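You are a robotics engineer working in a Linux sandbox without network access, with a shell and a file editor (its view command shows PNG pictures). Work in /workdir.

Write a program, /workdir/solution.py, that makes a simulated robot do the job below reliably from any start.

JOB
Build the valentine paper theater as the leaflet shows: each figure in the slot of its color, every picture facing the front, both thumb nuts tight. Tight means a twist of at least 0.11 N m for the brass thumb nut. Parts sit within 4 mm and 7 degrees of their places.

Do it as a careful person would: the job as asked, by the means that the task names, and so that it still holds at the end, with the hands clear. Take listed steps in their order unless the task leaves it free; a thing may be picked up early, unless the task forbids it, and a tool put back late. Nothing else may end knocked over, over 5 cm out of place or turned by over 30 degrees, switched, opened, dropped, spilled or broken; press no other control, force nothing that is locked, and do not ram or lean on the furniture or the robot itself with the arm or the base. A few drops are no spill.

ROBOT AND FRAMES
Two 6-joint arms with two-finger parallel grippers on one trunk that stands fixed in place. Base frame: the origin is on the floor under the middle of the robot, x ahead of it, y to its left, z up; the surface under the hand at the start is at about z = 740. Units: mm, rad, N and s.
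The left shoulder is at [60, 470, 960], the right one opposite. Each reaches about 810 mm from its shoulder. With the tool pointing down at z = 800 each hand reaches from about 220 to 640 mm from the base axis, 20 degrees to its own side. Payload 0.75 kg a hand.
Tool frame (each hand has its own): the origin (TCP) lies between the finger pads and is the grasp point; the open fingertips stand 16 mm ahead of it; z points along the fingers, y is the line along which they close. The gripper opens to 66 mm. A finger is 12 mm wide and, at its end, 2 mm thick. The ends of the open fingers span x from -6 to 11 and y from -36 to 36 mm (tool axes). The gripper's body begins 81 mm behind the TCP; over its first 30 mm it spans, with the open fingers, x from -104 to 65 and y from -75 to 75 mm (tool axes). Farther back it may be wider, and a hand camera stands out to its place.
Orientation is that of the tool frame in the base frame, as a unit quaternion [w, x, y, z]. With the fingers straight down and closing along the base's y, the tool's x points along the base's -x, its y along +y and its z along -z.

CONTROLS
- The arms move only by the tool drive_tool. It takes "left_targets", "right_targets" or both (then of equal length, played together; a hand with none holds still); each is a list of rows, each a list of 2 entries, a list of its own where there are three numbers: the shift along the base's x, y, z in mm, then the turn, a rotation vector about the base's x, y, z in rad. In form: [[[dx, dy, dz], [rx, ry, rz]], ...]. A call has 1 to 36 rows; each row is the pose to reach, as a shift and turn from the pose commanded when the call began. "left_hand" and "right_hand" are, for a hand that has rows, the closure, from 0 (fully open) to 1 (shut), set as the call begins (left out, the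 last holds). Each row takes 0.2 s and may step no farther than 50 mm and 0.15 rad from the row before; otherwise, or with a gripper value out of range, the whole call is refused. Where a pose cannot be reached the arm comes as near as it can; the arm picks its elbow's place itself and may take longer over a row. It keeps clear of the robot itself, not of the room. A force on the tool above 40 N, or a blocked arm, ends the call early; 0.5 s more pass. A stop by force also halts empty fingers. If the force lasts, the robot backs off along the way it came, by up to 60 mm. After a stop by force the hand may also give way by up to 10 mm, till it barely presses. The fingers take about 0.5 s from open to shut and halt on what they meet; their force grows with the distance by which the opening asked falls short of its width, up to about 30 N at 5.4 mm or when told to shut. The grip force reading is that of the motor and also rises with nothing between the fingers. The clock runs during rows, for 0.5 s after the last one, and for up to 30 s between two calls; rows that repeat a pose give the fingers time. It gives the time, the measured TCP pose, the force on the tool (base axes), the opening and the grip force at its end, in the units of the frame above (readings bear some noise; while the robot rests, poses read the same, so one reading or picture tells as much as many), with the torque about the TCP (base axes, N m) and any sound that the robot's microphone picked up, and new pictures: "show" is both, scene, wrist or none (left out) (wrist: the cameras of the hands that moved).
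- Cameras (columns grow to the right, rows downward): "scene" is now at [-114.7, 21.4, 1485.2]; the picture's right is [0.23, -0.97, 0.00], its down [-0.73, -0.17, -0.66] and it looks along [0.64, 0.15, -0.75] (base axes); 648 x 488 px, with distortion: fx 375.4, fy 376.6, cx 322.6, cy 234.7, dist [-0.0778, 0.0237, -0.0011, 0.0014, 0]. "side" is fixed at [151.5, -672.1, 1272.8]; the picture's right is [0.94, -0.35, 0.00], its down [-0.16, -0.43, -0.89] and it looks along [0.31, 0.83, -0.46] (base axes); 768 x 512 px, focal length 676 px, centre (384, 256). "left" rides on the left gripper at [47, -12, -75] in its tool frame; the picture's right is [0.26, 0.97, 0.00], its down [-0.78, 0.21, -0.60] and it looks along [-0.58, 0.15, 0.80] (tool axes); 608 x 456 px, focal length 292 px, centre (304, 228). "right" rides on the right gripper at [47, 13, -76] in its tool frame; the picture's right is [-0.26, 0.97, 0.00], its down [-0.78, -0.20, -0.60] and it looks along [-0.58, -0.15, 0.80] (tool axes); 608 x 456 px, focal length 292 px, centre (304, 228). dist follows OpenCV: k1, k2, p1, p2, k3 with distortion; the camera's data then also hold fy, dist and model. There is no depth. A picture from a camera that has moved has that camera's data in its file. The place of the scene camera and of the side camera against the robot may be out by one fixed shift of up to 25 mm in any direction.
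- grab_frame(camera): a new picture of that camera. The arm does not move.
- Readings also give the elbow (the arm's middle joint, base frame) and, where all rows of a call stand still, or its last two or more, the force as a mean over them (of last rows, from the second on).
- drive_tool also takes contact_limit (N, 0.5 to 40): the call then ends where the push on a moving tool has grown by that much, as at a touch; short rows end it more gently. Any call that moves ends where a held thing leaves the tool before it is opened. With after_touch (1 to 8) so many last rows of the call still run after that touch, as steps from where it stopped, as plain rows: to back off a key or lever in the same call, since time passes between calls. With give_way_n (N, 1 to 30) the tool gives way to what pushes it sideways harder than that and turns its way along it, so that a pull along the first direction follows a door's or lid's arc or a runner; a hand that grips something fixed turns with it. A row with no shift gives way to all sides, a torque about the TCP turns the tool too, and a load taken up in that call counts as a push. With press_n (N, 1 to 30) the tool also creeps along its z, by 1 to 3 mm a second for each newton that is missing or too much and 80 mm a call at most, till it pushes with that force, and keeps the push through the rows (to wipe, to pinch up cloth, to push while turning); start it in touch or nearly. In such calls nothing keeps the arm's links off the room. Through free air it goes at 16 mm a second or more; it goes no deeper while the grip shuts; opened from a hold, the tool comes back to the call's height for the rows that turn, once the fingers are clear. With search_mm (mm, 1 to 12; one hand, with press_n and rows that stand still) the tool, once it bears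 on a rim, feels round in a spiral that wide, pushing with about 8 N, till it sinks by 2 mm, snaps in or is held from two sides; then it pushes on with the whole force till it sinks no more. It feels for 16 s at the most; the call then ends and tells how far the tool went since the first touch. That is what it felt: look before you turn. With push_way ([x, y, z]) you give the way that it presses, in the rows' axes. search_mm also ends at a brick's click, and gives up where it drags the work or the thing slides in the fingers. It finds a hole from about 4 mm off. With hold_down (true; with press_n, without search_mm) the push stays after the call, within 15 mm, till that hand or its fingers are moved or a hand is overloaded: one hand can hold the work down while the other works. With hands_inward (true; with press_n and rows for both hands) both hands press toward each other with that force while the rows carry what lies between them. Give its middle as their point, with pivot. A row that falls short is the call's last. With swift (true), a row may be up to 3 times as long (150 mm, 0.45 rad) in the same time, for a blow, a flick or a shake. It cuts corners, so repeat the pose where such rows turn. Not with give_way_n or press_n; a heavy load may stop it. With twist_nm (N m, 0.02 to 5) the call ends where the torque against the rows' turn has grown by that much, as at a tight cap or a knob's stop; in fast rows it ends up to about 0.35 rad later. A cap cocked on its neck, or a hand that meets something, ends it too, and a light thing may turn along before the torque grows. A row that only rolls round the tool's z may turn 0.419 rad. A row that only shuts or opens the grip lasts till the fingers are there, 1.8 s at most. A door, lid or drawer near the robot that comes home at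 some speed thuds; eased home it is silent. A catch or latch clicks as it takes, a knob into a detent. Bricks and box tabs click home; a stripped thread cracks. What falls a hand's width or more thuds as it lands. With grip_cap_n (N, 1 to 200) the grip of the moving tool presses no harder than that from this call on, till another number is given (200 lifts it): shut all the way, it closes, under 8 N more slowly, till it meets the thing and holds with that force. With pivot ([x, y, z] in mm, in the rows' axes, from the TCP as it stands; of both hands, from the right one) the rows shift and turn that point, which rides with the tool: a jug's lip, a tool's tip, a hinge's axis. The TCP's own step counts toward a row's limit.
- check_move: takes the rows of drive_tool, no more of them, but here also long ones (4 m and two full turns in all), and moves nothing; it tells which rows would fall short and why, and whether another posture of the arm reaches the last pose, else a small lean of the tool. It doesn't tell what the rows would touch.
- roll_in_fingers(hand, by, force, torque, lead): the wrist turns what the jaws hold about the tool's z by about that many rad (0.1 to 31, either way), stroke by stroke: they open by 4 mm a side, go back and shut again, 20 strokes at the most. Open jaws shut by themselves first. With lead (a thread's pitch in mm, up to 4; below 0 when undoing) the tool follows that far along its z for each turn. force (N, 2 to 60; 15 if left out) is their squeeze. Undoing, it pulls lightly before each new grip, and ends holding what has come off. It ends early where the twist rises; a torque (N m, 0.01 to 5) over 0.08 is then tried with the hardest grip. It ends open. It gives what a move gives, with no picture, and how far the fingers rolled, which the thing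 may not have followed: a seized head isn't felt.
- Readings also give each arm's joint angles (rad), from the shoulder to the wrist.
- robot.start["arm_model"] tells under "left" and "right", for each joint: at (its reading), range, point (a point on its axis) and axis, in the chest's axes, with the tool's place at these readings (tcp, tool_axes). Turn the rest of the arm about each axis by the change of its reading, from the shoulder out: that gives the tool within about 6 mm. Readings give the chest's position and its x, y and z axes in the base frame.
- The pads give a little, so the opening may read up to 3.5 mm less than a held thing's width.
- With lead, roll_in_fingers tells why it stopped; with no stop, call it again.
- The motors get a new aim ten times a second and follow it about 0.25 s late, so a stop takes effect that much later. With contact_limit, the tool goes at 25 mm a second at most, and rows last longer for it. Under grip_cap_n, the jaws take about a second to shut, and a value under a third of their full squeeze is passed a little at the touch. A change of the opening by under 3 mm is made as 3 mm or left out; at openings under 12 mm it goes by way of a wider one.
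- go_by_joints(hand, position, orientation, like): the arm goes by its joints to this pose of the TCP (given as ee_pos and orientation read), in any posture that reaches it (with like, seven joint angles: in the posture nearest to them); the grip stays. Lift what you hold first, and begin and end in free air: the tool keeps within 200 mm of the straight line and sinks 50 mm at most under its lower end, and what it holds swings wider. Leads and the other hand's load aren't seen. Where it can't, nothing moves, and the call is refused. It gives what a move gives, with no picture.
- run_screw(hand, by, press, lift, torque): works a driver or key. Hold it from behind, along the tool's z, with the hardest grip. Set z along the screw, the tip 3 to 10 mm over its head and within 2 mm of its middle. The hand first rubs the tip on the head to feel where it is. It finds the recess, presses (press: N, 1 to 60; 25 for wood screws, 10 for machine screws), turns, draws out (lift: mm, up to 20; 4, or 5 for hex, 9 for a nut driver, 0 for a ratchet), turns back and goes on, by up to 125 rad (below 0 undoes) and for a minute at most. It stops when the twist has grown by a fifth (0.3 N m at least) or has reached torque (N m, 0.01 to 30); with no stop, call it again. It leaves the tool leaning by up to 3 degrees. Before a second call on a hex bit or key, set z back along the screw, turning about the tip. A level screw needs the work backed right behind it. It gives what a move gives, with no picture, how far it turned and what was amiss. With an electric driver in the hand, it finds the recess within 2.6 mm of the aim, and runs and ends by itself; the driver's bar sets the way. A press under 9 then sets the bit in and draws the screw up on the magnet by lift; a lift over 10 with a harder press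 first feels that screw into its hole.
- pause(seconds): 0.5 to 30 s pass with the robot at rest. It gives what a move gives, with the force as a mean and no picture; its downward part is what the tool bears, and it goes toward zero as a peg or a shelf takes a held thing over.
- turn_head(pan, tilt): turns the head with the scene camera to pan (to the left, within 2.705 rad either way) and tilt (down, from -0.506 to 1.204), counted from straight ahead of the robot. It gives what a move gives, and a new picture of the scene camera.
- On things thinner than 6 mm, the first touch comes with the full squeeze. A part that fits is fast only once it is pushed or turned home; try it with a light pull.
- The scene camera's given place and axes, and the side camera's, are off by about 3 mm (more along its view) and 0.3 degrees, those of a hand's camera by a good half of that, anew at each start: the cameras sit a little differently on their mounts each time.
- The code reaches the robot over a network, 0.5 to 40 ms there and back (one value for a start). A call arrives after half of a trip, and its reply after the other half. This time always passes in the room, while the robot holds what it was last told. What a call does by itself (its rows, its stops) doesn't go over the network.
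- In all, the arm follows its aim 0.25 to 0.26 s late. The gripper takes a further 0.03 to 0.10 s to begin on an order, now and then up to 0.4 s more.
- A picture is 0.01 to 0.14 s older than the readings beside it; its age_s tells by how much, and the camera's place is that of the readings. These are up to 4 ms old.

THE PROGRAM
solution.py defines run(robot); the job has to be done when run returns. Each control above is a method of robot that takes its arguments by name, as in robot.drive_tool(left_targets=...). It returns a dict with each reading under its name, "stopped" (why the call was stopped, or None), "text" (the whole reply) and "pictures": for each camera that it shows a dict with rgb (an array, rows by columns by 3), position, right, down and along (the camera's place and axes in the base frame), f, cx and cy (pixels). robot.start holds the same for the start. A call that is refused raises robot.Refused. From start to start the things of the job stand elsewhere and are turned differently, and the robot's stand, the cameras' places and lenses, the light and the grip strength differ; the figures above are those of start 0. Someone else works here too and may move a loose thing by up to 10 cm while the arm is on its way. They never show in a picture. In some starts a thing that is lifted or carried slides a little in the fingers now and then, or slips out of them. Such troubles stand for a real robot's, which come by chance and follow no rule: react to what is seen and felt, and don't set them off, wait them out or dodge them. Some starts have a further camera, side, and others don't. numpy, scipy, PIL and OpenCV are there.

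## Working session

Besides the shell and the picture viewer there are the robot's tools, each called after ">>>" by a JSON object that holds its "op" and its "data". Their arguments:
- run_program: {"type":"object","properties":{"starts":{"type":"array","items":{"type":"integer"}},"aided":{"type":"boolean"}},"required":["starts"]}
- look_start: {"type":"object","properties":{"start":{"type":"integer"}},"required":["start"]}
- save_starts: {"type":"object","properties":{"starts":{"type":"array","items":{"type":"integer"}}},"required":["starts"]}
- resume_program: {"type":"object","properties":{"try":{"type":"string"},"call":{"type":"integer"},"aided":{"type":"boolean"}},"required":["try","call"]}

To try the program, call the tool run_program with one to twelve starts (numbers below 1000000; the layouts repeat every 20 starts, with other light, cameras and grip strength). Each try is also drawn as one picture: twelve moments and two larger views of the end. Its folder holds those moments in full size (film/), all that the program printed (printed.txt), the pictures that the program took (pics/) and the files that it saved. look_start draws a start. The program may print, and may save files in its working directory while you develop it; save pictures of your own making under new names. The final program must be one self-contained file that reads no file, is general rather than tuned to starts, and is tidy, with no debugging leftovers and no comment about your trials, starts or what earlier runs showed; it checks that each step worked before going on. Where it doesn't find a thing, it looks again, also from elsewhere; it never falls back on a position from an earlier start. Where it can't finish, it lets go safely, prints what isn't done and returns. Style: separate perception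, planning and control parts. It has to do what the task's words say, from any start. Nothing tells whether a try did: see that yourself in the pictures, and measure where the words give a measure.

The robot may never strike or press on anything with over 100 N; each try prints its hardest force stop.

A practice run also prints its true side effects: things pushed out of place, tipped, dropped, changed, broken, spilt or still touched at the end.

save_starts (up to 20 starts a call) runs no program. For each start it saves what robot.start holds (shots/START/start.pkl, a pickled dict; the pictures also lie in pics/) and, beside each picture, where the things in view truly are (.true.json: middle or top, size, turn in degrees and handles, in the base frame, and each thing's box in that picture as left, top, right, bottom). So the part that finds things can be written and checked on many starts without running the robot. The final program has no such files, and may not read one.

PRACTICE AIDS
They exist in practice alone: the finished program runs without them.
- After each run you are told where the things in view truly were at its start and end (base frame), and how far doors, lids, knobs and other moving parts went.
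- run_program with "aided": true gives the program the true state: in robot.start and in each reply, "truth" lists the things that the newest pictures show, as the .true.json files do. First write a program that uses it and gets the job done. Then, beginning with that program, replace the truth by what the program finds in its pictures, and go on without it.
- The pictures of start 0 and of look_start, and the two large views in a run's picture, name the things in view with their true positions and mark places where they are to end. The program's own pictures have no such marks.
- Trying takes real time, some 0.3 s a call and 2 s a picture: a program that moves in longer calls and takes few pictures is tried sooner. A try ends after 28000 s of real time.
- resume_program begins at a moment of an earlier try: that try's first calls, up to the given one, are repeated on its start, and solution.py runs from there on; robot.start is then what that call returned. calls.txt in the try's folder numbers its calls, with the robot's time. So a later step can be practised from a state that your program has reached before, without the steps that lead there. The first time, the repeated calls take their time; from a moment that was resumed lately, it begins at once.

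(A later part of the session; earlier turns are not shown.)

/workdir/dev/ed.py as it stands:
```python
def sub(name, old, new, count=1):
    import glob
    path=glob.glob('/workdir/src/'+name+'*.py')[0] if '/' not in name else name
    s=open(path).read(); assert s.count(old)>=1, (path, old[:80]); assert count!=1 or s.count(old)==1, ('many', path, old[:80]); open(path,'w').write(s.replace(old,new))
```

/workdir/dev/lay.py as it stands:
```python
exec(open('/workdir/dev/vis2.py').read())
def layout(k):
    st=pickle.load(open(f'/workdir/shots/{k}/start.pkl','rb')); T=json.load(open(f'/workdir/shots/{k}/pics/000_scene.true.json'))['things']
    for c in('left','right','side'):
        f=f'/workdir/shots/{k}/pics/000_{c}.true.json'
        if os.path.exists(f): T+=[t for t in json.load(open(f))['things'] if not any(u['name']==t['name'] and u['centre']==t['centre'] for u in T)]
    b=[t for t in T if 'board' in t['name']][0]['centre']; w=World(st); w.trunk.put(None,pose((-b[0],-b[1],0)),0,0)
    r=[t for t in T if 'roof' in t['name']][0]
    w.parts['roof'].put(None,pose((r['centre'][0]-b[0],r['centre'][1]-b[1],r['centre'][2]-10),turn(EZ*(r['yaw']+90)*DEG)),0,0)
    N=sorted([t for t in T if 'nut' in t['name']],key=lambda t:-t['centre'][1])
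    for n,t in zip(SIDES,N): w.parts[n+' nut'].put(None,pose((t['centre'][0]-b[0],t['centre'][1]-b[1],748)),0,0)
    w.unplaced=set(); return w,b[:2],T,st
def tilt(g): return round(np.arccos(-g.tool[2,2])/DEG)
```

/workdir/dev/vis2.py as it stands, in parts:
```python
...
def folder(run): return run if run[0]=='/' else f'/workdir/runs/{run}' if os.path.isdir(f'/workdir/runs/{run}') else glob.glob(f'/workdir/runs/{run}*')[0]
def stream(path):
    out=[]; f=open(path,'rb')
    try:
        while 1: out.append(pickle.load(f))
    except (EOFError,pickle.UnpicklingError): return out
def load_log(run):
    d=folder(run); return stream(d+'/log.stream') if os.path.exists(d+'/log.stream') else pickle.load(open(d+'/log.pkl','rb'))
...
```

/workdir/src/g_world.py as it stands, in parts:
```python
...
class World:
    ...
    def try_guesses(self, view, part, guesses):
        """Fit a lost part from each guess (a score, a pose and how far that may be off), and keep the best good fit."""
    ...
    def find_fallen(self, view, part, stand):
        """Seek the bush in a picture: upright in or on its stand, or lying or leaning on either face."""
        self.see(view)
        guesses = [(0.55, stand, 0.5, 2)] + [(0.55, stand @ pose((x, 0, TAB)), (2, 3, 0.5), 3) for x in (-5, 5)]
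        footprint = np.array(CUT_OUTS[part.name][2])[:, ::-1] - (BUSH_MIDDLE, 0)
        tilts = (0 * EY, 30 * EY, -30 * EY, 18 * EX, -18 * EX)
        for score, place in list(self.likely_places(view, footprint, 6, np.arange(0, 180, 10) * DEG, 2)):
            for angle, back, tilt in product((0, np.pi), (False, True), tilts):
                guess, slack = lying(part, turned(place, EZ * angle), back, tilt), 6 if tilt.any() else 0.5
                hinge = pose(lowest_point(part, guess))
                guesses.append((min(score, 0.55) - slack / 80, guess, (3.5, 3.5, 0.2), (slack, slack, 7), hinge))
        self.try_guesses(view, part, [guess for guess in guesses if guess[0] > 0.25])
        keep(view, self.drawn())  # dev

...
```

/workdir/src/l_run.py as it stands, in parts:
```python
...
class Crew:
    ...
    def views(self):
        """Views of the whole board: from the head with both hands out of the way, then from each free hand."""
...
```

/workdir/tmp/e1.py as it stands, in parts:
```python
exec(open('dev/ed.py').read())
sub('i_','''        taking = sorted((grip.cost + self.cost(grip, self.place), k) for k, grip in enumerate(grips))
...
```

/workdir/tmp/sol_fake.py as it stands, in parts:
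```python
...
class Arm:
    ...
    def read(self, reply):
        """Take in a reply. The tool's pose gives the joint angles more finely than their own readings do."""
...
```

```bash
cd /workdir; export OMP_NUM_THREADS=1 OPENBLAS_NUM_THREADS=1; for r in 401 403 412 418 426; do echo == $r; grep -nE "candidate bush|RESCUE|MOVE|DROP|TROUBLE" runs/029_start$r/out.txt | grep -v candidate | cut -c1-170 | head -30; done; tail -3 tmp/fake17.txt
```

```text
== 401
375:664 RESCUE [ -70.11 -155.02  767.76] top [ 0.01 -0.    1.  ] back -0.01
381:674 DROP from 29.79
382:676 TROUBLE dropped
429:683 RESCUE [ -52.9  -158.37  758.38] top [ 0.83  0.07 -0.56] back -0.83
430:683 MOVE ('right', 'lean', np.float64(44.99999999999994), array([ -11.66, -207.7 ,  749.5 ]), array([-0.87,  0.5 ,  0.  ]))
445:696 TROUBLE the right arm stopped: stopped in row 26 (right hand): the held thing left the tool; the commanded pose is now the measured one
492:703 RESCUE [ -23.38 -196.99  749.99] top [ 0.91 -0.39  0.09] back -1.0
497:711 TROUBLE the fingers did not get the bush
500:716 RESCUE [ -23.4  -196.47  749.85] top [ 0.92 -0.39  0.06] back -1.0
503:718 TROUBLE the bush is not where it was seen
550:725 RESCUE [   3.12 -190.37  752.64] top [ 0.77 -0.64 -0.09] back -0.99
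551:725 MOVE ('right', 'lean', np.float64(-1.2722218725854067e-14), array([ -60.4, -240. ,  749.5]), array([1., 0., 0.]))
601:743 RESCUE [ -43.95 -240.36  750.  ] top [1.   0.   0.08] back -1.0
607:751 DROP from 19.85
608:755 TROUBLE dropped
655:762 RESCUE [ -55.6  -154.57  759.72] top [ 0.79  0.03 -0.61] back -0.79
656:762 MOVE None
702:772 RESCUE [ -49.47 -153.56  757.23] top [ 0.88  0.07 -0.48] back -0.88
703:772 MOVE ('right', 'lean', np.float64(44.99999999999994), array([-132.7 , -106.66,  749.5 ]), array([ 0.5 , -0.87,  0.  ]))
753:795 RESCUE [-125.17 -119.12  750.76] top [ 0.49 -0.86 -0.09] back -1.0
758:805 TROUBLE the fingers did not get the bush
761:810 RESCUE [-124.95 -118.79  750.34] top [ 0.49 -0.87 -0.09] back -1.0
764:812 TROUBLE the bush is not where it was seen
811:819 RESCUE [ -99.2  -192.97  749.75] top [-0.96 -0.26 -0.  ] back -1.0
812:819 MOVE ('right', 'lean', np.float64(14.999999999999986), array([ -11.66, -227.7 ,  749.5 ]), array([-0.87,  0.5 ,  0.  ]))
826:830 TROUBLE the right arm stopped: stopped in row 3 (right hand): the force on the tool passed its limit at 42 N (the readings are from after the stop); the commanded
832:835 RESCUE [ -99.29 -192.83  749.91] top [-0.96 -0.27 -0.01] back -1.0
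833:835 MOVE ('right', 'lean', np.float64(14.999999999999986), array([ -11.66, -227.7 ,  749.5 ]), array([-0.87,  0.5 ,  0.  ]))
853:845 TROUBLE the right arm stopped: stopped in row 3 (right hand): the force on the tool passed its limit at 44 N (the readings are from after the stop); the commanded
859:850 RESCUE [ -99.33 -192.8   750.04] top [-0.96 -0.27 -0.01] back -1.0
== 403
339:653 RESCUE [ -70.05 -154.98  767.71] top [ 0.01 -0.01  1.  ] back -0.01
345:662 DROP from 20.37
346:666 TROUBLE dropped
393:673 RESCUE [ -74.47 -155.02  777.5 ] top [-0.  0.  1.] back 0.0
399:683 DROP from 16.93
400:686 TROUBLE dropped
447:693 RESCUE [ -55.02 -158.48  758.73] top [ 0.8   0.03 -0.6 ] back -0.8
448:693 MOVE None
449:693 TROUBLE no hand can get at the bush
452:698 RESCUE [ -55.06 -158.48  758.71] top [ 0.8   0.03 -0.59] back -0.8
453:698 MOVE None
454:698 TROUBLE no hand can get at the bush
457:700 RESCUE [ -55.07 -158.49  758.69] top [ 0.8   0.03 -0.59] back -0.81
458:700 MOVE None
459:700 TROUBLE no hand can get at the bush
462:702 RESCUE [ -55.08 -158.5   758.69] top [ 0.81  0.03 -0.59] back -0.81
463:702 MOVE None
464:702 TROUBLE no hand can get at the bush
467:704 RESCUE [ -55.08 -158.53  758.69] top [ 0.81  0.03 -0.59] back -0.81
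468:704 MOVE None
469:704 TROUBLE no hand can get at the bush
472:706 RESCUE [ -55.08 -158.53  758.68] top [ 0.81  0.03 -0.59] back -0.81
473:706 MOVE None
474:706 TROUBLE no hand can get at the bush
477:708 RESCUE [ -55.08 -158.55  758.68] top [ 0.81  0.03 -0.59] back -0.81
478:708 MOVE None
479:708 TROUBLE no hand can get at the bush
482:710 RESCUE [ -55.07 -158.58  758.7 ] top [ 0.81  0.03 -0.59] back -0.81
483:710 MOVE None
484:710 TROUBLE no hand can get at the bush
== 412
333:625 RESCUE [ -70.01 -154.94  767.75] top [ 0. -0.  1.] back -0.0
339:633 DROP from 15.89
340:637 TROUBLE dropped
387:644 RESCUE [ -75.75 -158.04  777.45] top [ 0.02 -0.01  1.  ] back -0.02
393:653 DROP from 69.77
394:655 TROUBLE dropped
441:662 RESCUE [ -67.59 -155.32  767.7 ] top [ 0.05 -0.02  1.  ] back -0.05
444:666 TROUBLE the bush is not where it was seen
491:673 RESCUE [ -66.8  -156.42  777.48] top [-0.01  0.    1.  ] back 0.01
497:682 DROP from 15.16
498:685 TROUBLE dropped
545:692 RESCUE [ -96.68 -152.04  749.05] top [-0.99 -0.09  0.05] back 1.0
546:692 MOVE ('right', 'lean', np.float64(-15.00000000000001), array([-117.3 ,  -86.66,  749.5 ]), array([-0.5 , -0.87,  0.  ]))
596:714 RESCUE [-122.54 -103.03  751.96] top [-0.52 -0.85 -0.08] back 1.0
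597:714 MOVE ('right', 'lean', np.float64(-15.00000000000001), array([-117.3 ,  -86.66,  749.5 ]), array([-0.5 , -0.87,  0.  ]))
647:733 RESCUE [-125.39  -98.16  751.46] top [-0.49 -0.87 -0.08] back 1.0
648:733 MOVE ('right', 'lean', np.float64(-15.00000000000001), array([-117.3 ,  -86.66,  749.5 ]), array([-0.5 , -0.87,  0.  ]))
698:753 RESCUE [-125.26  -98.48  752.11] top [-0.48 -0.87 -0.06] back 1.0
699:753 MOVE ('right', 'lean', np.float64(-15.00000000000001), array([-117.3 ,  -86.66,  749.5 ]), array([-0.5 , -0.87,  0.  ]))
749:772 RESCUE [-125.46 -100.56  750.74] top [-0.49 -0.87 -0.07] back 1.0
750:772 MOVE ('right', 'lean', np.float64(-15.00000000000001), array([-117.3 ,  -86.66,  749.5 ]), array([-0.5 , -0.87,  0.  ]))
800:791 RESCUE [-125.59  -98.69  752.58] top [-0.49 -0.87 -0.04] back 1.0
801:791 MOVE ('right', 'lean', np.float64(-15.00000000000001), array([-117.3 ,  -86.66,  749.5 ]), array([-0.5 , -0.87,  0.  ]))
851:810 RESCUE [-125.53  -99.06  751.11] top [-0.49 -0.87 -0.07] back 1.0
852:810 MOVE ('right', 'lean', np.float64(-15.00000000000001), array([-117.3 ,  -86.66,  749.5 ]), array([-0.5 , -0.87,  0.  ]))
902:829 RESCUE [-124.45 -100.2   751.75] top [-0.51 -0.86 -0.07] back 1.0
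903:829 MOVE ('right', 'lean', np.float64(-15.00000000000001), array([-117.3 ,  -86.66,  749.5 ]), array([-0.5 , -0.87,  0.  ]))
909:844 TROUBLE the bush is not to be seen
956:851 RESCUE [-124.72  -99.71  752.44] top [-0.49 -0.87 -0.04] back 1.0
957:851 MOVE ('right', 'lean', np.float64(-15.00000000000001), array([-117.3 ,  -86.66,  749.5 ]), array([-0.5 , -0.87,  0.  ]))
== 418
310:607 RESCUE [ -70.08 -154.77  767.73] top [ 0.01 -0.    1.  ] back -0.01
316:615 DROP from 69.78
317:618 TROUBLE dropped
364:625 RESCUE [ -43.98 -157.92  750.36] top [ 1.    0.   -0.02] back -1.0
365:625 MOVE ('right', 'lean', np.float64(14.999999999999986), array([ -11.66, -207.7 ,  749.5 ]), array([-0.87,  0.5 ,  0.  ]))
415:643 RESCUE [ -24.52 -200.47  749.36] top [-0.87  0.5   0.04] back -1.0
421:651 DROP from 62.16
422:654 TROUBLE dropped
469:661 RESCUE [ -81.88 -148.63  758.74] top [-0.82  0.02 -0.58] back 0.82
470:661 MOVE None
690:678 RESCUE [ -90.4  -148.09  756.  ] top [-0.92  0.06 -0.39] back 0.92
691:678 MOVE None
824:690 RESCUE [ -90.47 -148.2   755.6 ] top [-0.92  0.07 -0.37] back 0.93
825:690 MOVE None
871:698 RESCUE [ -91.38 -148.74  757.08] top [-0.88  0.06 -0.46] back 0.89
872:698 MOVE None
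918:705 RESCUE [ -90.99 -148.74  757.03] top [-0.89  0.07 -0.45] back 0.89
919:705 MOVE None
965:712 RESCUE [ -91.27 -148.86  757.11] top [-0.88  0.06 -0.46] back 0.89
966:712 MOVE None
1099:723 RESCUE [ -89.78 -147.53  755.71] top [-0.92  0.07 -0.39] back 0.92
1100:723 MOVE None
1146:731 RESCUE [ -91.09 -148.72  756.87] top [-0.89  0.07 -0.46] back 0.89
1147:731 MOVE None
1149:738 TROUBLE the bush is not to be seen
1283:749 RESCUE [ -91.07 -148.36  755.71] top [-0.91  0.09 -0.39] back 0.91
1284:749 MOVE None
1504:766 RESCUE [ -91.28 -148.28  756.4 ] top [-0.9   0.09 -0.43] back 0.9
1505:766 MOVE None
1551:774 RESCUE [ -91.78 -148.82  757.68] top [-0.87  0.07 -0.48] back 0.87
== 426
236:520 TROUBLE the right arm stopped: stopped in row 6 (right hand): the held thing left the tool; the commanded pose is now the measured one
594:1171 RESCUE [ -70.19 -154.74  767.94] top [ 0.01 -0.01  1.  ] back -0.01
665:1264 TROUBLE the bush does not sit at its place
671:1275 RESCUE [-42.19 -38.7  776.38] top [ 0.01 -0.25  0.97] back -0.02
711:1333 TROUBLE the bush does not go in
750:1387 TROUBLE the bush does not go in
793:1445 TROUBLE the bush does not go in
833:1500 TROUBLE the bush does not go in
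844:1503 TROUBLE the right arm stopped: stopped in row 19 (right hand): the held thing left the tool; the commanded pose is now the measured one
1106:1519 TROUBLE the bush is not to be seen
```

```bash
cd /workdir; export OMP_NUM_THREADS=1 OPENBLAS_NUM_THREADS=1; python3 - <<'E'
exec(open('dev/ed.py').read())
sub('g_','''guesses.append((min(score, 0.55) - slack / 80, guess, (3.5, 3.5, 0.2), (slack, slack, 7), hinge))
        self.try_guesses(view, part, [guess for guess in guesses if guess[0] > 0.25])''','''guesses.append((min(score, 0.6) - slack / 80, guess, (3.5, 3.5, 0.2), (slack, slack, 7), hinge))
        self.try_guesses(view, part, [guess for guess in guesses if guess[0] > 0.2])''')
E
grep -n "candidate bush" runs/029_start418/out.txt | sed -n 90,100p | cut -c1-150; tail -3 tmp/fake17.txt; cat dev/vis2.py | head -40
```

```text
429:661    candidate bush 0.55 0.48 [ -74.8 -148.   749.5 -118.2   17.5  118.2]
430:661    candidate bush 0.55 0.68 [ -70.3 -150.7  766.9 -149.9   -2.4   83.8]
431:661    candidate bush 0.55 0.49 [ -69.7 -145.9  748.5  -81.4    8.9  147.1]
432:661    candidate bush 0.55 0.23 [ -66.1 -152.4  753.7  118.3  -21.3 -131.4]
433:661    candidate bush 0.55 0.28 [ -65.8 -148.   756.2 -111.8   -8.6  118.1]
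434:661    candidate bush 0.55 0.74 [ -65.  -150.3  749.5   -6.4  -89.9   -6.5]
435:661    candidate bush 0.55 1.04 [ -69.3 -149.   767.6    0.4 -125.2   -2.1]
436:661    candidate bush 0.55 0.66 [ -68.3 -147.6  746.4    5.9  -59.6  -10.8]
437:661    candidate bush 0.55 0.4 [ -67.5 -145.9  751.4   -9.9  -86.4   -3.4]
438:661    candidate bush 0.55 0.43 [ -62.8 -148.2  755.4   -7.2  -86.4  -32.3]
439:661    candidate bush 0.55 0.52 [ -94.7 -136.6  749.5   11.1   89.5  -11.2]
import sys,pickle,os,glob,time,json
sys.path.insert(0,'/workdir/dev')
from vis import *
exec(load_src())
np.set_printoptions(precision=2,suppress=True,linewidth=200)
QUIET=True
def say(*a):
    if not QUIET: print(*[round(float(x), 2) if isinstance(x, (float, np.floating)) else x for x in a])
def six(p):
    d = as_six(p); return np.r_[d[:3], d[3:] / DEG].round(1)
def keep(*a): pass
def folder(run): return run if run[0]=='/' else f'/workdir/runs/{run}' if os.path.isdir(f'/workdir/runs/{run}') else glob.glob(f'/workdir/runs/{run}*')[0]
def stream(path):
    out=[]; f=open(path,'rb')
    try:
        while 1: out.append(pickle.load(f))
    except (EOFError,pickle.UnpicklingError): return out
def load_log(run):
    d=folder(run); return stream(d+'/log.stream') if os.path.exists(d+'/log.stream') else pickle.load(open(d+'/log.pkl','rb'))
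def pic(L,k):
    p=dict(list(L[k][2]['pictures'].values())[0]); p['rgb']=cv2.imdecode(p['rgb'],cv2.IMREAD_UNCHANGED); return p
class Cam:
    def __init__(s,p): s.pose=p
class Run:
    def __init__(s,run,views=None):
        s.L=load_log(run); d=folder(run); s.K=dict(stream(views or d+'/views.stream')) if os.path.exists(d+'/views.stream') else pickle.load(open(d+'/views.pkl','rb'))
        st=dict(s.L[0][2]); s.w=World(st); s.B={b.name:b for b in s.w.belief.members if isinstance(b,Body)}
    def view(s,k): return View(pic(s.L,k),Cam(s.K[k]['pose']))
    def shown(s,k,scale=1,at=None,half=80,only=None,dots=True):
        """picture k with the believed outlines; at: body name or world point to crop round"""
        v=s.view(k); P=s.K[k]['bodies']; D=[]
        for n,p in P.items(): b=s.B[n]; b.parent=None; b.state=p; D.append(b)
        E=Edges(v,Drawing(v,D),[b for b in D[1:] if only is None or b.name in only]); E.search(3)
        ag=(E.strength*np.exp(-0.5*(E.offset/0.8)**2)).sum(1)*3
        if not dots: E.pixel=E.pixel[:0]
        crop=None
        if at is not None:
            c=v.project(P[at][:3,3] if isinstance(at,str) else np.array(at,float)); c=np.clip(c,half,np.array([v.width,v.height])-half).astype(int); crop=(c[0]-half,c[1]-half,c[0]+half,c[1]+half)
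        return overlay(v,E,ag,scale,crop,flip='scene' not in s.L[k][2]['pictures'])
```

```bash
cd /workdir; export OMP_NUM_THREADS=1 OPENBLAS_NUM_THREADS=1; python3 - <<'E'
exec(open('dev/vis2.py').read())
for run,ts in (('029_start418',(625,643,661)),('029_start401',(683,703,725,743)),('029_start412',(644,662,692,714)),('029_start403',(673,693))):
    L=load_log(run); K=dict(stream(folder(run)+'/views.stream'))
    out=[]
    for t in ts:
        k=max(k for k in K if L[k][2]['time']<=t+0.5) if 'time' in L[1][2] else None
        out.append((run,k,1))
    print(out)
E
```

```text
Traceback (most recent call last):
  File "<stdin>", line 6, in <module>
  File "<stdin>", line 6, in <genexpr>
KeyError: 'time'
```

```bash
cd /workdir; export OMP_NUM_THREADS=1 OPENBLAS_NUM_THREADS=1; python3 - <<'E' > tmp/cases.txt
exec(open('dev/vis2.py').read())
out=[]
for run,ts in (('029_start418',(625,643,661)),('029_start401',(683,703,725,743)),('029_start412',(644,662,692,714)),('029_start403',(673,693))):
    L=load_log(run); K=dict(stream(folder(run)+'/views.stream'))
    T={}; t=0
    for k,l in enumerate(L):
        t=l[2].get('time',t); T[k]=t
    for t in ts:
        k=max(k for k in K if T[k]<=t+0.5)
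        out.append((run,k,1))
print(out)
E
cat tmp/cases.txt; timeout 500 python3 dev/fallen.py "$(cat tmp/cases.txt)" | cut -c1-200; tail -3 tmp/fake17.txt
```

```text
[('029_start418', 364, 1), ('029_start418', 371, 1), ('029_start418', 384, 1), ('029_start401', 372, 1), ('029_start401', 385, 1), ('029_start401', 400, 1), ('029_start401', 408, 1), ('029_start412', 365, 1), ('029_start412', 384, 1), ('029_start412', 396, 1), ('029_start412', 412, 1), ('029_start403', 381, 1), ('029_start403', 389, 1)]
029_start418 364 scene no [ -70. -155.  768.] 0 0.0 | [(array([ -70., -155.,  768.]), 0)] [0.56 0.55 0.55 0.55] 4.0
029_start418 371 right found [ -70. -155.  768.] 0 -0.0 | [(array([ -70., -155.,  768.]), 0)] [1.34 1.03 1.02 0.47] 1.9
029_start418 384 right no [ -70. -155.  768.] 0 0.0 | [(array([ -70., -155.,  768.]), 0)] [0.55 0.55 0.55 0.48] 1.6
029_start401 372 left no [ -70. -155.  768.] 0 0.0 | [(array([ -70., -155.,  768.]), 0)] [0.55 0.55 0.55 0.45] 2.4
029_start401 385 left found [ -69. -155.  778.] 1 -0.02 | [(array([ -70., -155.,  768.]), 0)] [1.23 1.23 0.77 0.69] 5.5
029_start401 400 scene no [ -70. -155.  768.] 0 0.0 | [(array([ -70., -155.,  768.]), 0)] [0.62 0.56 0.56 0.55] 3.3
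029_start401 408 left no [ -70. -155.  768.] 0 0.0 | [(array([ -70., -155.,  768.]), 0)] [0.55 0.55 0.55 0.26] 1.5
029_start412 365 right found [ -70. -155.  768.] 0 -0.0 | [(array([ -70., -155.,  768.]), 0)] [1.37 0.93 0.73 0.57] 4.3
029_start412 384 right no [ -70. -155.  768.] 0 0.0 | [(array([ -70., -155.,  768.]), 0)] [0.55 0.55 0.55] 0.6
029_start412 396 left no [ -70. -155.  768.] 0 0.0 | [(array([ -70., -155.,  768.]), 0)] [0.55 0.55 0.55 0.44] 1.8
029_start412 412 left found [ -70. -155.  768.] 0 0.0 | [(array([ -70., -155.,  768.]), 0)] [1.2  1.14 1.11 0.42] 1.3
029_start403 381 scene no [ -70. -155.  768.] 0 0.0 | [(array([ -70., -155.,  768.]), 0)] [0.55 0.55 0.55 0.49] 3.5
029_start403 389 left no [ -70. -155.  768.] 0 0.0 | [(array([ -70., -155.,  768.]), 0)] [0.55 0.55 0.55 0.28] 1.0
```

```bash
cd /workdir; export OMP_NUM_THREADS=1 OPENBLAS_NUM_THREADS=1; python3 - <<'E' > tmp/cases.txt
print([(run,k,1) for run,ts in (('029_start418',(625,643,661)),('029_start401',(683,703,725,743)),('029_start412',(644,662,692,714)),('029_start403',(673,693))) for k in ts])
E
timeout 500 python3 dev/fallen.py "$(cat tmp/cases.txt)" | cut -c1-200; tail -3 tmp/fake17.txt
```

```text
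029_start418 625 right found [ -43. -157.  749.] 90 -1.0 | [(array([ -43., -158.,  749.]), 90)] [1.36 1.29 1.28 1.28] 6.4
029_start418 643 right found [ -25. -200.  749.] 90 -1.0 | [(array([ -25., -200.,  749.]), 90)] [1.31 1.27 1.24 1.24] 5.8
029_start418 661 right found [ -82. -149.  759.] 126 0.81 | [(array([ -84., -150.,  760.]), 133)] [1.01 0.84 0.77 0.75] 5.6
029_start401 683 right found [ -53. -158.  758.] 124 -0.82 | [(array([ -52., -158.,  758.]), 125)] [1.15 0.96 0.93 0.81] 4.8
029_start401 703 right found [ -23. -197.  749.] 90 -1.0 | [(array([ -22., -197.,  749.]), 90)] [1.28 1.24 1.23 1.22] 7.1
029_start401 725 right found [   4. -189.  749.] 90 -1.0 | [(array([   5., -189.,  749.]), 90)] [1.26 1.19 1.19 1.16] 6.1
029_start401 743 right found [ -44. -240.  750.] 90 -1.0 | [(array([ -42., -240.,  749.]), 90)] [1.35 1.28 1.28 1.28] 5.2
029_start412 644 right found [ -76. -158.  778.] 1 -0.01 | [(array([ -76., -161.,  778.]), 0)] [1.18 0.81 0.8  0.61] 6.0
029_start412 662 right found [ -67. -157.  778.] 1 0.01 | [(array([ -67., -159.,  778.]), 0)] [1.25 1.22 0.99 0.73] 5.7
029_start412 692 right found [ -97. -152.  749.] 90 1.0 | [(array([ -97., -152.,  749.]), 90)] [1.34 1.29 1.27 1.27] 6.0
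029_start412 714 right found [-123. -103.  750.] 91 1.0 | [(array([-123., -103.,  749.]), 90)] [1.36 1.33 1.32 1.29] 6.6
029_start403 673 right found [ -73. -155.  768.] 4 0.07 | [(array([ -74., -152.,  778.]), 0)] [1.03 0.97 0.78 0.62] 5.9
029_start403 693 right found [ -55. -159.  759.] 128 -0.79 | [(array([ -54., -159.,  759.]), 127)] [1.14 0.99 0.88 0.87] 5.9
```

```bash
cd /workdir; grep -c truth src/*.py | tr '\n' ' '; cat dev/rec.py | head -60; cat dev/e_from.py; for r in runs/028_* runs/029_*; do grep -A12 "JOB bush" $r/out.txt | grep closed | head -2 | cut -c1-40 | tr '\n' ' '; done; sleep 120; tail -3 tmp/fake17.txt
```

```text
src/a_math.py:0 src/b_shape.py:0 src/c_kit.py:0 src/d_vision.py:0 src/e_belief.py:0 src/f_arm.py:0 src/g_world.py:0 src/h_plan.py:0 src/i_jobs.py:0 src/j_hand.py:0 src/k_skills.py:0 src/l_run.py:0 

import pickle, time, sys
np.set_printoptions(precision=2, suppress=True, linewidth=220)
class Rec:
    def __init__(s, robot):
        s.robot = robot; s.start = robot.start; s.Refused = robot.Refused; s.count = 0; s.file = open('log.stream', 'wb'); s.add('start', {}, robot.start)
    def add(s, name, kw, r):
        r = dict(r); r['wall'] = time.time(); s.time = r.get("time", s.__dict__.get("time", 0))
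        if r.get('pictures'):
            r['pictures'] = {k: {**p, 'rgb': cv2.imencode('.png', np.ascontiguousarray(p['rgb']))[1]} for k, p in r['pictures'].items()}
        pickle.dump((name, kw, r), s.file); s.file.flush(); s.count += 1
        odd = [l for l in r.get('text', '').split('\n') if l and not l.startswith(('left', 'right', 'time', 'chest', 'head', 'taken'))]
        if odd and name != 'start': say('TEXT', odd)
    def __getattr__(s, name):
        f = getattr(s.robot, name)
        def call(**kw):
            r = f(**kw); s.add(name, kw, r); return r
        return call
OUT = open('out.txt', 'w'); KEPT = open('views.stream', 'wb')
def say(*a):
    print(REC.count - 1, *[round(float(x), 2) if isinstance(x, (float, np.floating)) else x for x in a], file=OUT, flush=True)
def six(p):
    d = as_six(p); return np.r_[d[:3], d[3:] / DEG].round(1)
def keep(view, drawn):
    pickle.dump((REC.count - 1, dict(pose=view.pose, bodies={b.name: b.pose for b in drawn})), KEPT); KEPT.flush()
plain_run = run
def run(robot):
    global REC
    REC = Rec.__new__(Rec); REC.__init__(robot); t = time.process_time(); w = time.time()
    try: globals().get('experiment', plain_run)(REC)
    except Exception:
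        import traceback; traceback.print_exc(); traceback.print_exc(file=OUT); OUT.flush()
    finally: say('END cpu', time.process_time() - t, 'sim', REC.time, 'wall', time.time() - w)


def experiment(robot):
    import os
    N, M = eval(os.environ.get('SPAN', '0,99'))
    crew = Crew(robot)
    for job in crew.planner.jobs[:N]:
        job.part.put(job.base, job.seat_on_base, *job.play); crew.world.unplaced.discard(job.part); crew.done.append(job)
    crew.persist(crew.survey)
    home = crew.world.stage.pose
    for job in crew.planner.jobs[N:M]:
        if REC.time > float(os.environ.get('LIMIT', 2600)): return say('TIME LIMIT')
        try:
            crew.persist(crew.do, job)
        except Trouble as trouble:
            print('GAVE UP', job.part.name); say('GAVE UP', job.part.name)
            try: crew.persist(crew.finish)
            except Trouble: pass
    for action in (lambda: crew.put_stage_back(home), crew.finish):
        try: crew.persist(action)
        except Trouble: pass
    missing = [job.part.name for job in crew.planner.jobs if job not in crew.done]
    print("Not done: " + ", ".join(missing) if missing else "The theater is built.")
29   closed 56.4 [ 2.6 -0.9  0.9 -0.2  0 27   closed 56.6 [-0.   0.6  0.3  0.1  0 26   closed 56.6 [-0.9  0.7  0.9 -0.1 -0 46   closed 56.6 [ 0.1  1.   0.4 -0.  -0 29   closed 56.6 [-0.9  0.5 -0.1  0.5 -0 26   closed 56.7 [-0.5  0.4  0.8  0.  -0 27   closed 56.7 [-0.6  0.3  0.8 -0.1 -0 46   closed 56.7 [-0.1 -0.2  0.3  0.  -0 29   closed 56.6 [ 1.4 -0.7  0.8 -0.3 -0 50   closed 56.6 [ 0.7 -0.1  0.2  0.3  0 26   closed 56.3 [ 0.3  0.  -0.5 -0.   0 27   closed 56.7 [ 1.  -0.5 -0.2 -0.   0 29   closed 56.5 [0.8 1.2 0.4 0.2 0.1 0. 673   closed 56.4 [ 0.5 -0.6 -0.2 -0.2   710   closed 0.0 [ 2.1  1.2 -0.6  0.   0 661   closed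 56.5 [ 0.7 -0.6  0.4  0.1   682   closed 56.5 [-0.1  1.2  1.  -0.2 - 1042   closed 56.6 [-0.   0.4  0.4 -0.2  703   closed 56.6 [-0.5  0.5  1.1 -0.1 - 632   closed 56.5 [ 0.1  0.8 -0.1  0.  - 652   closed 56.5 [ 0.2  1.   0.5 -0.1 - 1036   closed 56.6 [0.2 0.4 0.8 0.1 0.   977   closed 56.6 [ 0.5  0.1  0.3 -0.3   614   closed 56.4 [-0.4  0.7  0.4  0.1 - 650   closed 56.4 [ 2.2 -0.2 -0.9  0.2   1193   closed 56.6 [-0.3  0.4 -0.1  0.   1283   closed 56.4 [-3.9  2.5 -0.4 -0.2  688   closed 56.5 [-0.3  0.7  0.7 -0.2 - 1177   closed 56.6 [ 0.4  0.5  0.3 -0.3  1017   closed 56.4 [ 0.4  0.2  0.7  0.1  
```

```bash
cd /workdir; for i in $(seq 50); do pgrep -f dev/fake.py >/dev/null || break; sleep 8; done; tail -5 tmp/fake17.txt | cut -c1-200; cat dev/build.sh
```

```text
  FAKE call 301 TOUCH left pink flat -1.1
  FAKE call 433 TOUCH right red flat -1.1
Not done: mail box
layout 17 calls 603 time 1383 not seated: ['mail box'] {'left nut': np.float64(0.37), 'right nut': np.float64(0.37)} stage [ 38.6   0.6 764.    0.    0.    0. ] cpu 540
rss 178
#!/bin/bash
cd /workdir; cat src/*.py "$@" dev/rec.py > solution.py; python3 -m py_compile solution.py && echo built
```

```bash
cd /workdir; cat tmp/fake17.txt | cut -c1-200 | head -30; cat dev/fake.py; ls -la out.txt tmp/fake* | head -20
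```

```text
  FAKE let go roof [-150.3   -0.6  747.2   -0.     0.1  180. ] face up
Trouble: no hand can bring the mail box to its place
Trouble: no hand can bring the mail box to its place
Trouble: no hand can bring the mail box to its place
Trouble: no hand can bring the mail box to its place
Trouble: no hand can bring the mail box to its place
Trouble: no hand can bring the mail box to its place
Trouble: no hand can bring the mail box to its place
GAVE UP mail box
  FAKE call 194 TOUCH right right wall -3.2
  FAKE call 301 TOUCH left pink flat -1.1
  FAKE call 433 TOUCH right red flat -1.1
Not done: mail box
layout 17 calls 603 time 1383 not seated: ['mail box'] {'left nut': np.float64(0.37), 'right nut': np.float64(0.37)} stage [ 38.6   0.6 764.    0.    0.    0. ] cpu 540
rss 178
"""python dev/fake.py LAYOUT [events]: run solution.py on a crude stand-in robot. events: dict as text."""
import sys,os,runpy,copy
exec(open('/workdir/dev/lay.py').read())
K=int(sys.argv[1]); EV=eval(sys.argv[2]) if len(sys.argv)>2 else {}
rng=np.random.default_rng(EV.get('seed',K))
class Fake:
    class Refused(Exception): pass
    def __init__(s):
        s.w,b,T,st=layout(K%20); w=s.w; s.t=0; s.jobs={j.part:j for j in leaflet(w)}; s.lag=Lag(); s.A={}; s.warned=set(); s.calls=0
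        for n,a in w.arms.items():
            a.state[3:9]=rng.normal(size=6)*np.array([15,12,12,45,30,45])*1e-3; a.state[:3]=rng.normal(size=3)*2
            s.A[n]=dict(cmd=a.reading.copy(),q=a.joints.copy(),cq=a.joints.copy(),way=np.zeros(6),open=66.,held=None,twist=0.,wind=0.)
        for p in w.parts.values(): p.shape.shiny=False
        s.cams={n:given_pose(p) for n,p in st['pictures'].items()}; s.lens={n:{k:p[k] for k in('f','cx','cy')} for n,p in st['pictures'].items()}
        s.size={n:p['rgb'].shape for n,p in st['pictures'].items()}; s.mount={n:a.camera.state.copy() for n,a in w.arms.items()}
        for a in w.arms.values(): a.camera.state=a.camera.state@step(rng.normal(size=6)*six_spreads(1,0.15))
        s.headtrue=w.trunk.pose@shifted(s.cams['scene'],rng.normal(size=3)*10); s.engaged={}; s.thread={}; s.tight={}; s.lifts={}
        for j in list(s.jobs.values())[:eval(os.environ.get('SPAN','0,99'))[0]]: j.part.put(j.base,j.seat_on_base,0,0)
        s.start=s.reply(); s.start['pictures']={n:s.picture(n) for n in('scene','left','right')}
    def picture(s,n):
        w=s.w; drawn=w.drawn(); given=s.cams['scene'] if n=='scene' else chain(w.arms[n].side,s.A[n]['q'])[0]@s.mount[n]
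        if n!='scene':
            for f,side in zip(w.fingers,(1,-1)): f.put(w.arms[n],pose((0,side*s.A[n]['open']/2,0)),0,0)
            drawn=drawn+w.fingers
        v=View(dict(rgb=np.zeros(s.size[n],np.uint8),**s.lens[n]),Cam(s.headtrue if n=='scene' else w.arms[n].camera.pose))
        v.f*=2; v.centre=v.centre*2+0.5; v.width*=2; v.height*=2
        d=Drawing(v,drawn); im=cv2.resize(d.colours.astype(np.float32)[d.face],None,fx=.5,fy=.5,interpolation=cv2.INTER_AREA)
        im=np.clip(cv2.GaussianBlur(im,(0,0),0.6)+rng.normal(size=im.shape)*2,0,255).astype(np.uint8)
        return dict(rgb=im,position=given[:3,3],right=given[:3,0],down=given[:3,1],along=given[:3,2],**s.lens[n])
    def reply(s,text=''):
        r=dict(stopped=None,text=text,time=s.t,pictures={}); s.calls+=1
        for n,A in s.A.items():
            p=chain(SIDES[n],A['q'])[0]; x,y,z,ww=Rotation.from_matrix(p[:3,:3]).as_quat()
            r.update({n+'_ee_pos':p[:3,3].round(1),n+'_orientation':[ww,x,y,z],n+'_joint angles':np.insert(A['q'],2,0).round(3),n+'_gripper_width':A['open'],n+'_force':[0,0,0],n+'_ft_torque':np.array([0,0,A['twist']+rng.normal()*0.025])})
        return r
    def grab_frame(s,camera): return dict(pictures={camera:s.picture(camera)})
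    def turn_head(s,pan,tilt): return dict(s.reply(),pictures={'scene':s.picture('scene')})
    def go_by_joints(s,hand,position,orientation,like):
        ww,x,y,z=orientation; s.row(hand,pose(position,Rotation.from_quat([x,y,z,ww]).as_matrix())); s.t+=2; return s.reply()
    def setq(s,n,q):
        a=s.w.arms[n]; s.A[n]['q']=a.joints=q; a.weight=weight_on(a.side,q); a.posed=None
    def force_pose(s,n,tool): s.setq(n,s.w.arms[n].joints_to_reach(tool))
    def warn(s,*a):
        if a[:3] not in s.warned: s.warned.add(a[:3]); print('  FAKE call',s.calls,*a,flush=True)
    def row(s,n,cmd):
        A,w=s.A[n],s.w; a=w.arms[n]; before=a.pose; cq=joints_for(a.side,cmd)
        if np.linalg.norm(cmd[:3,3]-cmd[:3,2]*HAND-SHOULDER*(1,a.side,1))>605.5 or (cq<JOINT_LOW).any() or (cq>JOINT_HIGH).any(): s.warn('REACH',n,s.calls,cq); return False
        if np.abs(cq-A['cq']).max()>0.7: s.warn('JUMP',n,s.calls,cq-A['cq'])
        moved=np.abs(cq-A['cq']).max()>1e-6
        A['way']=np.clip(A['way']+(cq-A['cq'])/0.004,-1,1); A['cq'],A['cmd']=cq,cmd
        if moved:
            wt=weight_on(a.side,cq); jit=rng.normal(size=6)*0.0006; s.setq(n,np.clip(A['q'],cq+s.lag.of(wt,np.ones(6))+jit,cq+s.lag.of(wt,-np.ones(6))+jit))
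        p=A['held']; A['twist']=0.
        if p is w.stage:
            S=a.pose@A['rel']; w.stage.state=pose((*S[:2,3],STAGE_TOP),turn(EZ*heading(S)))
            if not Planner.stands_free(Planner,w.stage.pose,[w.board]+[q for q in w.parts.values() if q.parent is None],0): s.warn('STAGE HITS','','')
        elif p is not None and p in s.thread:
            d=-heading(a.pose@inverse(before)); j=s.jobs[p]; A['twist']=0.07
            s.thread[p]-=d/2/np.pi
            if s.thread[p]<0: A['wind']=min(A['wind']-s.thread[p]*2*np.pi*0.76,0.42); s.thread[p]=0; A['twist']+=A['wind']; s.tight[p.name]=round(A['wind'],2)
            p.state=j.seat_on_base@pose(EZ*s.thread[p])
            off=np.linalg.norm((apply(a.pose,PAD)-p.pose[:3,3])[:2])
            if off>7: s.warn('NUT OFF',n,'',off)
        elif p is not None:
            j=s.jobs[p]; like=min((pose(rotation=turn(EZ*2*np.pi*k/j.turns)) for k in range(j.turns)),key=lambda l:apart(p.pose@l,j.seat_pose())[1]); E=inverse(j.seat_pose())@p.pose@like; e=E[:3,3]
            if np.linalg.norm(e[:2])<10 and e[2]<j.depth:
                if not s.engaged.get(p) and np.abs(e[:2]).max()<(1.5 if j.turns>1 else 0.7): s.engaged[p]=True
                fix=np.r_[-e[:2],max(0,j.thread-e[2])] if s.engaged.get(p) else EZ*(j.depth-e[2])
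                s.force_pose(n,shifted(a.pose,j.seat_pose()[:3,:3]@fix))
            elif e[2]>j.depth+3 or np.linalg.norm(e[:2])>10: s.engaged[p]=False
            if p.name in EV.get('slide',{}) and p.pose[2,3]>A['z0']+20: p.state=pose(PAD)@step(np.array(EV['slide'].pop(p.name))*(1,1,1,DEG,DEG,DEG))@pose(-PAD)@p.state; s.warn('SLIDE',p.name,'')
            if p.name in EV.get('drop',{}) and p.pose[2,3]>A['z0']+20:
                s.warn('DROP',p.name,''); A['held']=None; A['open']=0.; p.put(None,eval(EV['drop'].pop(p.name)),0,0)
        for name in list(EV.get('move',{})):
            b=w.stage if name=='stage' else w.parts[name]
            if np.linalg.norm(b.pose[:3,3]-a.pose[:3,3])<EV['move'][name][3]:
                x,y,yaw,_=EV['move'].pop(name); b.state=shifted(turned(b.state,EZ*yaw*DEG),(x,y,0)); s.warn('MOVE',name,'')
        pts=arm_points(a,a.pose,A['open']); carried=A['held'] if A['held'] is not w.stage and A['held'] not in s.thread else None
        for b in w.drawn():
            if b is not A['held'] and not (A['held'] is w.stage and b.rides_on(w.stage)):
                r=room(pts,[b],1)
                if r<-1 and not (b is w.stage and A['open']<17 and r>-7): s.warn('TOUCH',n,b.name,round(r,1))
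                if carried and not s.engaged.get(carried) and carried.pose[2,3]>A['z0']+16 and room(load_points(carried,carried.pose),[b],1)<-2 and apart(carried.pose,s.jobs[carried].seat_pose())[0]>s.jobs[carried].depth+3: s.warn('LOAD',carried.name,b.name)
        o=w.other(a); d=cKDTree(arm_points(o,o.pose,s.A[o.name]['open'])).query(pts,distance_upper_bound=12)[0].min()
        if d<10: s.warn('ARMS','','',d)
        return True
    def grip(s,n,width):
        A,w=s.A[n],s.w; a=w.arms[n]; p=A['held']
        if p is not None and width>A['open']:
            A['held']=None; A['wind']=0
            if p is not w.stage and p not in s.thread:
                j=s.jobs[p]
                if s.engaged.get(p): p.put(j.base,j.seat_on_base@pose(EZ*(j.thread or EV.get('stuck',{}).pop(p.name,0))),0,0); s.thread.update({p:6.2} if j.thread else {})
                else:
                    P=p.pose
                    if p.name=='bush':
                        if P[2,3]>775 and P[2,2]>0.9:
                            P=lying(p,pose((-88,-155,748),turn(EZ*np.pi)),True,EY*33)
                        elif abs(P[2,2])>0.5:
                            back=P[2,0]>0; d=unit(P[:3,2]*(1,1,0)); P=lying(p,pose((*(apply(P,EZ*15)[:2]+d[:2]*10*np.sign(P[2,2])),748),turn(EZ*np.arctan2(d[1],d[0]))),back)
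                    p.put(None,P,0,0); print('  FAKE let go',p.name,six(p.pose),'back up' if P[2,0]>0 else 'face up')
        if A['held'] is None and width<A['open']:
            line=apply(a.pose,[PAD+EY*y+(dx,0,dz) for y in np.arange(-A['open']/2,A['open']/2,0.5) for dx,dz in((0,0),(0,4),(0,7.5))])
            for p in list(w.parts.values())[::-1]+[w.stage]:
                if room(line,[p],1)<0.3 and width<1:
                    j=s.jobs.get(p); by_stage=p is w.stage or (p.name.endswith('wall') and p.parent is w.stage and a.pose[2,3]<850)
                    A['open']=11.3 if by_stage else j.shut; A['held']=w.stage if by_stage else p; A['z0']=p.pose[2,3]; A['rel']=inverse(a.pose)@w.stage.pose
                    if not by_stage and p not in s.thread:
                        L=inverse(a.pose)@p.pose; ax=min([x*sg for x in np.eye(3) for sg in(1,-1)] if not j.thread else [turn(EZ*k*np.pi/90)[0] for k in range(180)],key=lambda x:-(L[:3,:3]@x)[1]); d=L[:3,:3]@ax
                        L=pose(PAD,turn(np.cross(d,EY)))@pose(-PAD)@L; L[1,3]=0; s.engaged[p]=p.parent is not None; p.put(a,L,0,0)
                    return
        if A['held'] is None: A['open']=width
    def drive_tool(s,**kw):
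        text=''
        for n,A in s.A.items():
            if n+'_targets' not in kw: continue
            rows=kw[n+'_targets']; assert 1<=len(rows)<=36; base=A['cmd'].copy(); last=base; p=A['held']
            if p is not None and p is not s.w.stage and s.jobs[p].thread and s.engaged.get(p) and p not in s.thread and abs(rows[-1][1][2])>0.1:
                s.thread[p]=6.2; p.put(s.jobs[p].base,s.jobs[p].seat_on_base@pose(EZ*6.2),0,0)
            if n+'_hand' in kw: s.grip(n,66*(1-kw[n+'_hand']))
            for sh,rv in rows:
                c=pose(base[:3,3]+sh,turn(np.array(rv))@base[:3,:3]); d=apart(last,c); last=c; assert d[0]<=50 and d[1]<=0.15,d
                s.t+=0.2
                if not s.row(n,c): text='out of reach'; break
        s.t+=0.5; return s.reply(text)
d=f'/workdir/tmp/fake{K}'+os.environ.get('TAG',''); os.makedirs(d,exist_ok=True); os.chdir(d)
F=Fake(); g=runpy.run_path('/workdir/solution.py'); g['run'](F)
print('layout',K,'calls',F.calls,'time',round(F.t),'not seated:',[p.name for p,j in F.jobs.items() if p.parent is not j.base or not j.sits()],F.tight,'stage',six(F.w.stage.pose),'cpu',round(time.process_time()))
import resource;print('rss',resource.getrusage(0).ru_maxrss//1024)
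-rw-r--r-- 1 agent agent  332 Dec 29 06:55 tmp/fake14.txt
-rw-r--r-- 1 agent agent  783 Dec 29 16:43 tmp/fake17.txt

tmp/fake0:
total 87416
drwxr-xr-x  2 agent agent     4096 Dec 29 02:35 .
drwxr-xr-x 11 agent agent     4096 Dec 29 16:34 ..
-rw-r--r--  1 agent agent 88777427 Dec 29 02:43 log.stream
-rw-r--r--  1 agent agent    26832 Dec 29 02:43 out.txt
-rw-r--r--  1 agent agent   692274 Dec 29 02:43 views.stream

tmp/fake1:
total 13972
drwxr-xr-x  2 agent agent     4096 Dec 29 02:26 .
drwxr-xr-x 11 agent agent     4096 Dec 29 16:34 ..
-rw-r--r--  1 agent agent 14190495 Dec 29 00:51 log.stream
-rw-r--r--  1 agent agent     3180 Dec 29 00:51 out.txt
-rw-r--r--  1 agent agent   100621 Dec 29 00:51 views.stream

tmp/fake14:ls: cannot access 'out.txt': No such file or directory
```

```bash
cd /workdir; head -50 tmp/fake17/out.txt | cut -c1-220; grep -h -m6 -E "PARK|PULL|JOB|put down|stage at" runs/029_start417/out.txt runs/029_start437/out.txt | cut -c1-200
```

```text
0 board 0.83 [-566.5  -19.5    0.4    0.     0.    -0. ]
5 calibrate 0.9 [  8.41   2.63  -4.26 -50.27 -58.97  -9.38]
7 calibrate 0.9 [ 12.36   1.1   -3.56 -51.36 -57.01  -5.04]
9 calibrate 0.87 [ 13.76  -1.78   1.29 -54.41 -59.18  -1.89]
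12 calibrate 0.9 [ -0.09  -9.28  -4.17 -87.8   57.57  22.7 ]
14 calibrate 0.9 [  1.88 -14.09  -1.32 -87.54  62.75  24.71]
16 calibrate 0.86 [  0.96 -18.21   7.25 -91.54  53.22  26.05]
18    stage 0.86 [ 41.   -0.1 764.   -0.   -0.    0. ]
18    candidate roof 0.83 1.67 [-124.4   -2.2  755.7   -2.     0.7  134.7]
18    candidate roof 0.61 1.18 [-110.2   11.9  755.2   -5.8   -1.5  136. ]
18    candidate roof 0.59 1.05 [-142.4  -20.   755.5   -4.1   -1.   135.4]
18    candidate left nut 0.9 1.57 [-131.  -134.3  748.     0.     0.     0. ]
18    candidate left nut 0.83 1.52 [-149.6  124.8  748.     0.     0.     0. ]
18    candidate left nut 0.4 0.4 [ -70. -250.  748.    0.    0.    0.]
18    candidate right nut 0.83 1.52 [-149.6  124.8  748.     0.     0.     0. ]
18    candidate right nut 0.4 0.4 [ -70. -250.  748.    0.    0.    0.]
18    candidate right nut 0.4 1.08 [-131.1 -134.6  748.     0.     0.     0. ]
19 glance [123.    0.9] [101.    0.9] [14.    0.92] [14.    0.91]
19 PARK ROOF
21   approach roof [529.     0.92] 0.91
23   approach roof [502.     0.92] 0.9
25   closed 43 [ 0.1  0.  -0.2  0.   0.   0. ] [0 0 0]
26   lifted [ 0.59  0.39 25.43] 43 [0 0 0]
35   put down [-150.3   -0.5  747.5   -0.1   -0.3   -0. ]
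35 PULL left [-22.1  80.1  12.3   0.  140.    0. ] [ 31.   0. -10.]
43   at handle [-0.2  0.6  0.   0.   0.  -0. ] [0 0 0]
44   gripped 11.3
46   pulled [-0.4 -0.1 -0.   0.   0.  -0.1] lead [ 0.22 -0.03  0.52] slip [ 0.1  0.5  0.4 -0.1  0.   0. ] [0 0 0] 11.3
51   stage at [ 31.2  -0.3 764.   -0.    0.   -9.1] trunk [-561.5  -22.3    0.4    0.     0.    -0. ]
51 TROUBLE no hand can bring the mail box to its place
55    stage 0.87 [ 31.1  -0.4 764.   -0.    0.   -9.1]
55    candidate roof 0.8 1.67 [-155.5   -0.8  755.    -0.4   -0.1    0. ]
55    candidate roof 0.6 1.0 [-155.6   49.8  755.7    0.3    0.4   -0.3]
55    candidate roof 0.57 1.01 [-155.8  -25.8  755.7    0.     0.6   -0. ]
55    candidate left nut 0.9 1.58 [-130.7 -134.5  748.     0.     0.     0. ]
55    candidate left nut 0.84 1.51 [-149.3  124.7  748.     0.     0.     0. ]
55    candidate left nut 0.39 0.39 [ -70. -250.  748.    0.    0.    0.]
55    candidate right nut 0.84 1.51 [-149.4  124.7  748.     0.     0.     0. ]
55    candidate right nut 0.4 1.01 [-130.2 -134.7  748.     0.     0.     0. ]
55    candidate right nut 0.39 0.39 [ -70. -250.  748.    0.    0.    0.]
56 glance [139.    0.9] [90.    0.91] [14.    0.92] [15.    0.91]
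56 TROUBLE no hand can bring the mail box to its place
57    stage 0.87 [ 31.1  -0.4 764.   -0.    0.   -9.1]
57    candidate roof 0.81 1.67 [-155.6   -0.8  755.    -0.2   -0.1    0.1]
57    candidate roof 0.6 1.0 [-155.7   49.8  755.7    0.2    0.3   -0.3]
57    candidate roof 0.57 1.0 [-156.   -25.8  755.6    0.     0.1    0. ]
57    candidate left nut 0.9 1.57 [-130.8 -134.4  748.     0.     0.     0. ]
57    candidate left nut 0.84 1.51 [-149.5  124.8  748.     0.     0.     0. ]
57    candidate left nut 0.4 0.4 [ -70. -250.  748.    0.    0.    0.]
57    candidate right nut 0.84 1.51 [-149.4  124.8  748.     0.     0.     0. ]
19 PARK ROOF
36   put down [-149.3   -0.5  747.8    0.     0.1   -0.9]
36 PULL right [-22.1 -80.1  12.3   0.  140.    0. ] [ 31.   0. -10.] [ 19. -13. -20.] [  7. -26. -20.]
57   stage at [ 11.5 -22.9 764.    0.   -0.  -20.9] trunk [-556.8  -24.2    0.5   -0.    -0.    -0. ]
57 PULL right [-19.1 -80.1  12.8   0.  150.    0. ] [  3.3 -30.9 -20.4]
73   stage at [  4.2 -27.8 764.    0.   -0.  -20.6] trunk [-557.1  -24.     0.4   -0.    -0.    -0. ]
19 PARK ROOF
36   put down [-150.4   -1.6  748.    -0.     0.2   -0.5]
36 PULL right [-22.1 -80.1  12.3   0.  140.    0. ] [ 31.   0. -10.] [  7. -13. -10.]
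57   stage at [ 10.  -12.1 764.   -0.   -0.  -10.8] trunk [-557.2  -25.4    0.7    0.    -0.     0. ]
57 PULL left [-22.1  80.1  12.3   0.  140.    0. ] [  7. -26. -20.] [ -5. -39. -20.]
78   stage at [ -7.9 -42.  764.   -0.   -0.  -20.9] trunk [-557.   -25.     0.5   -0.     0.    -0. ]
```

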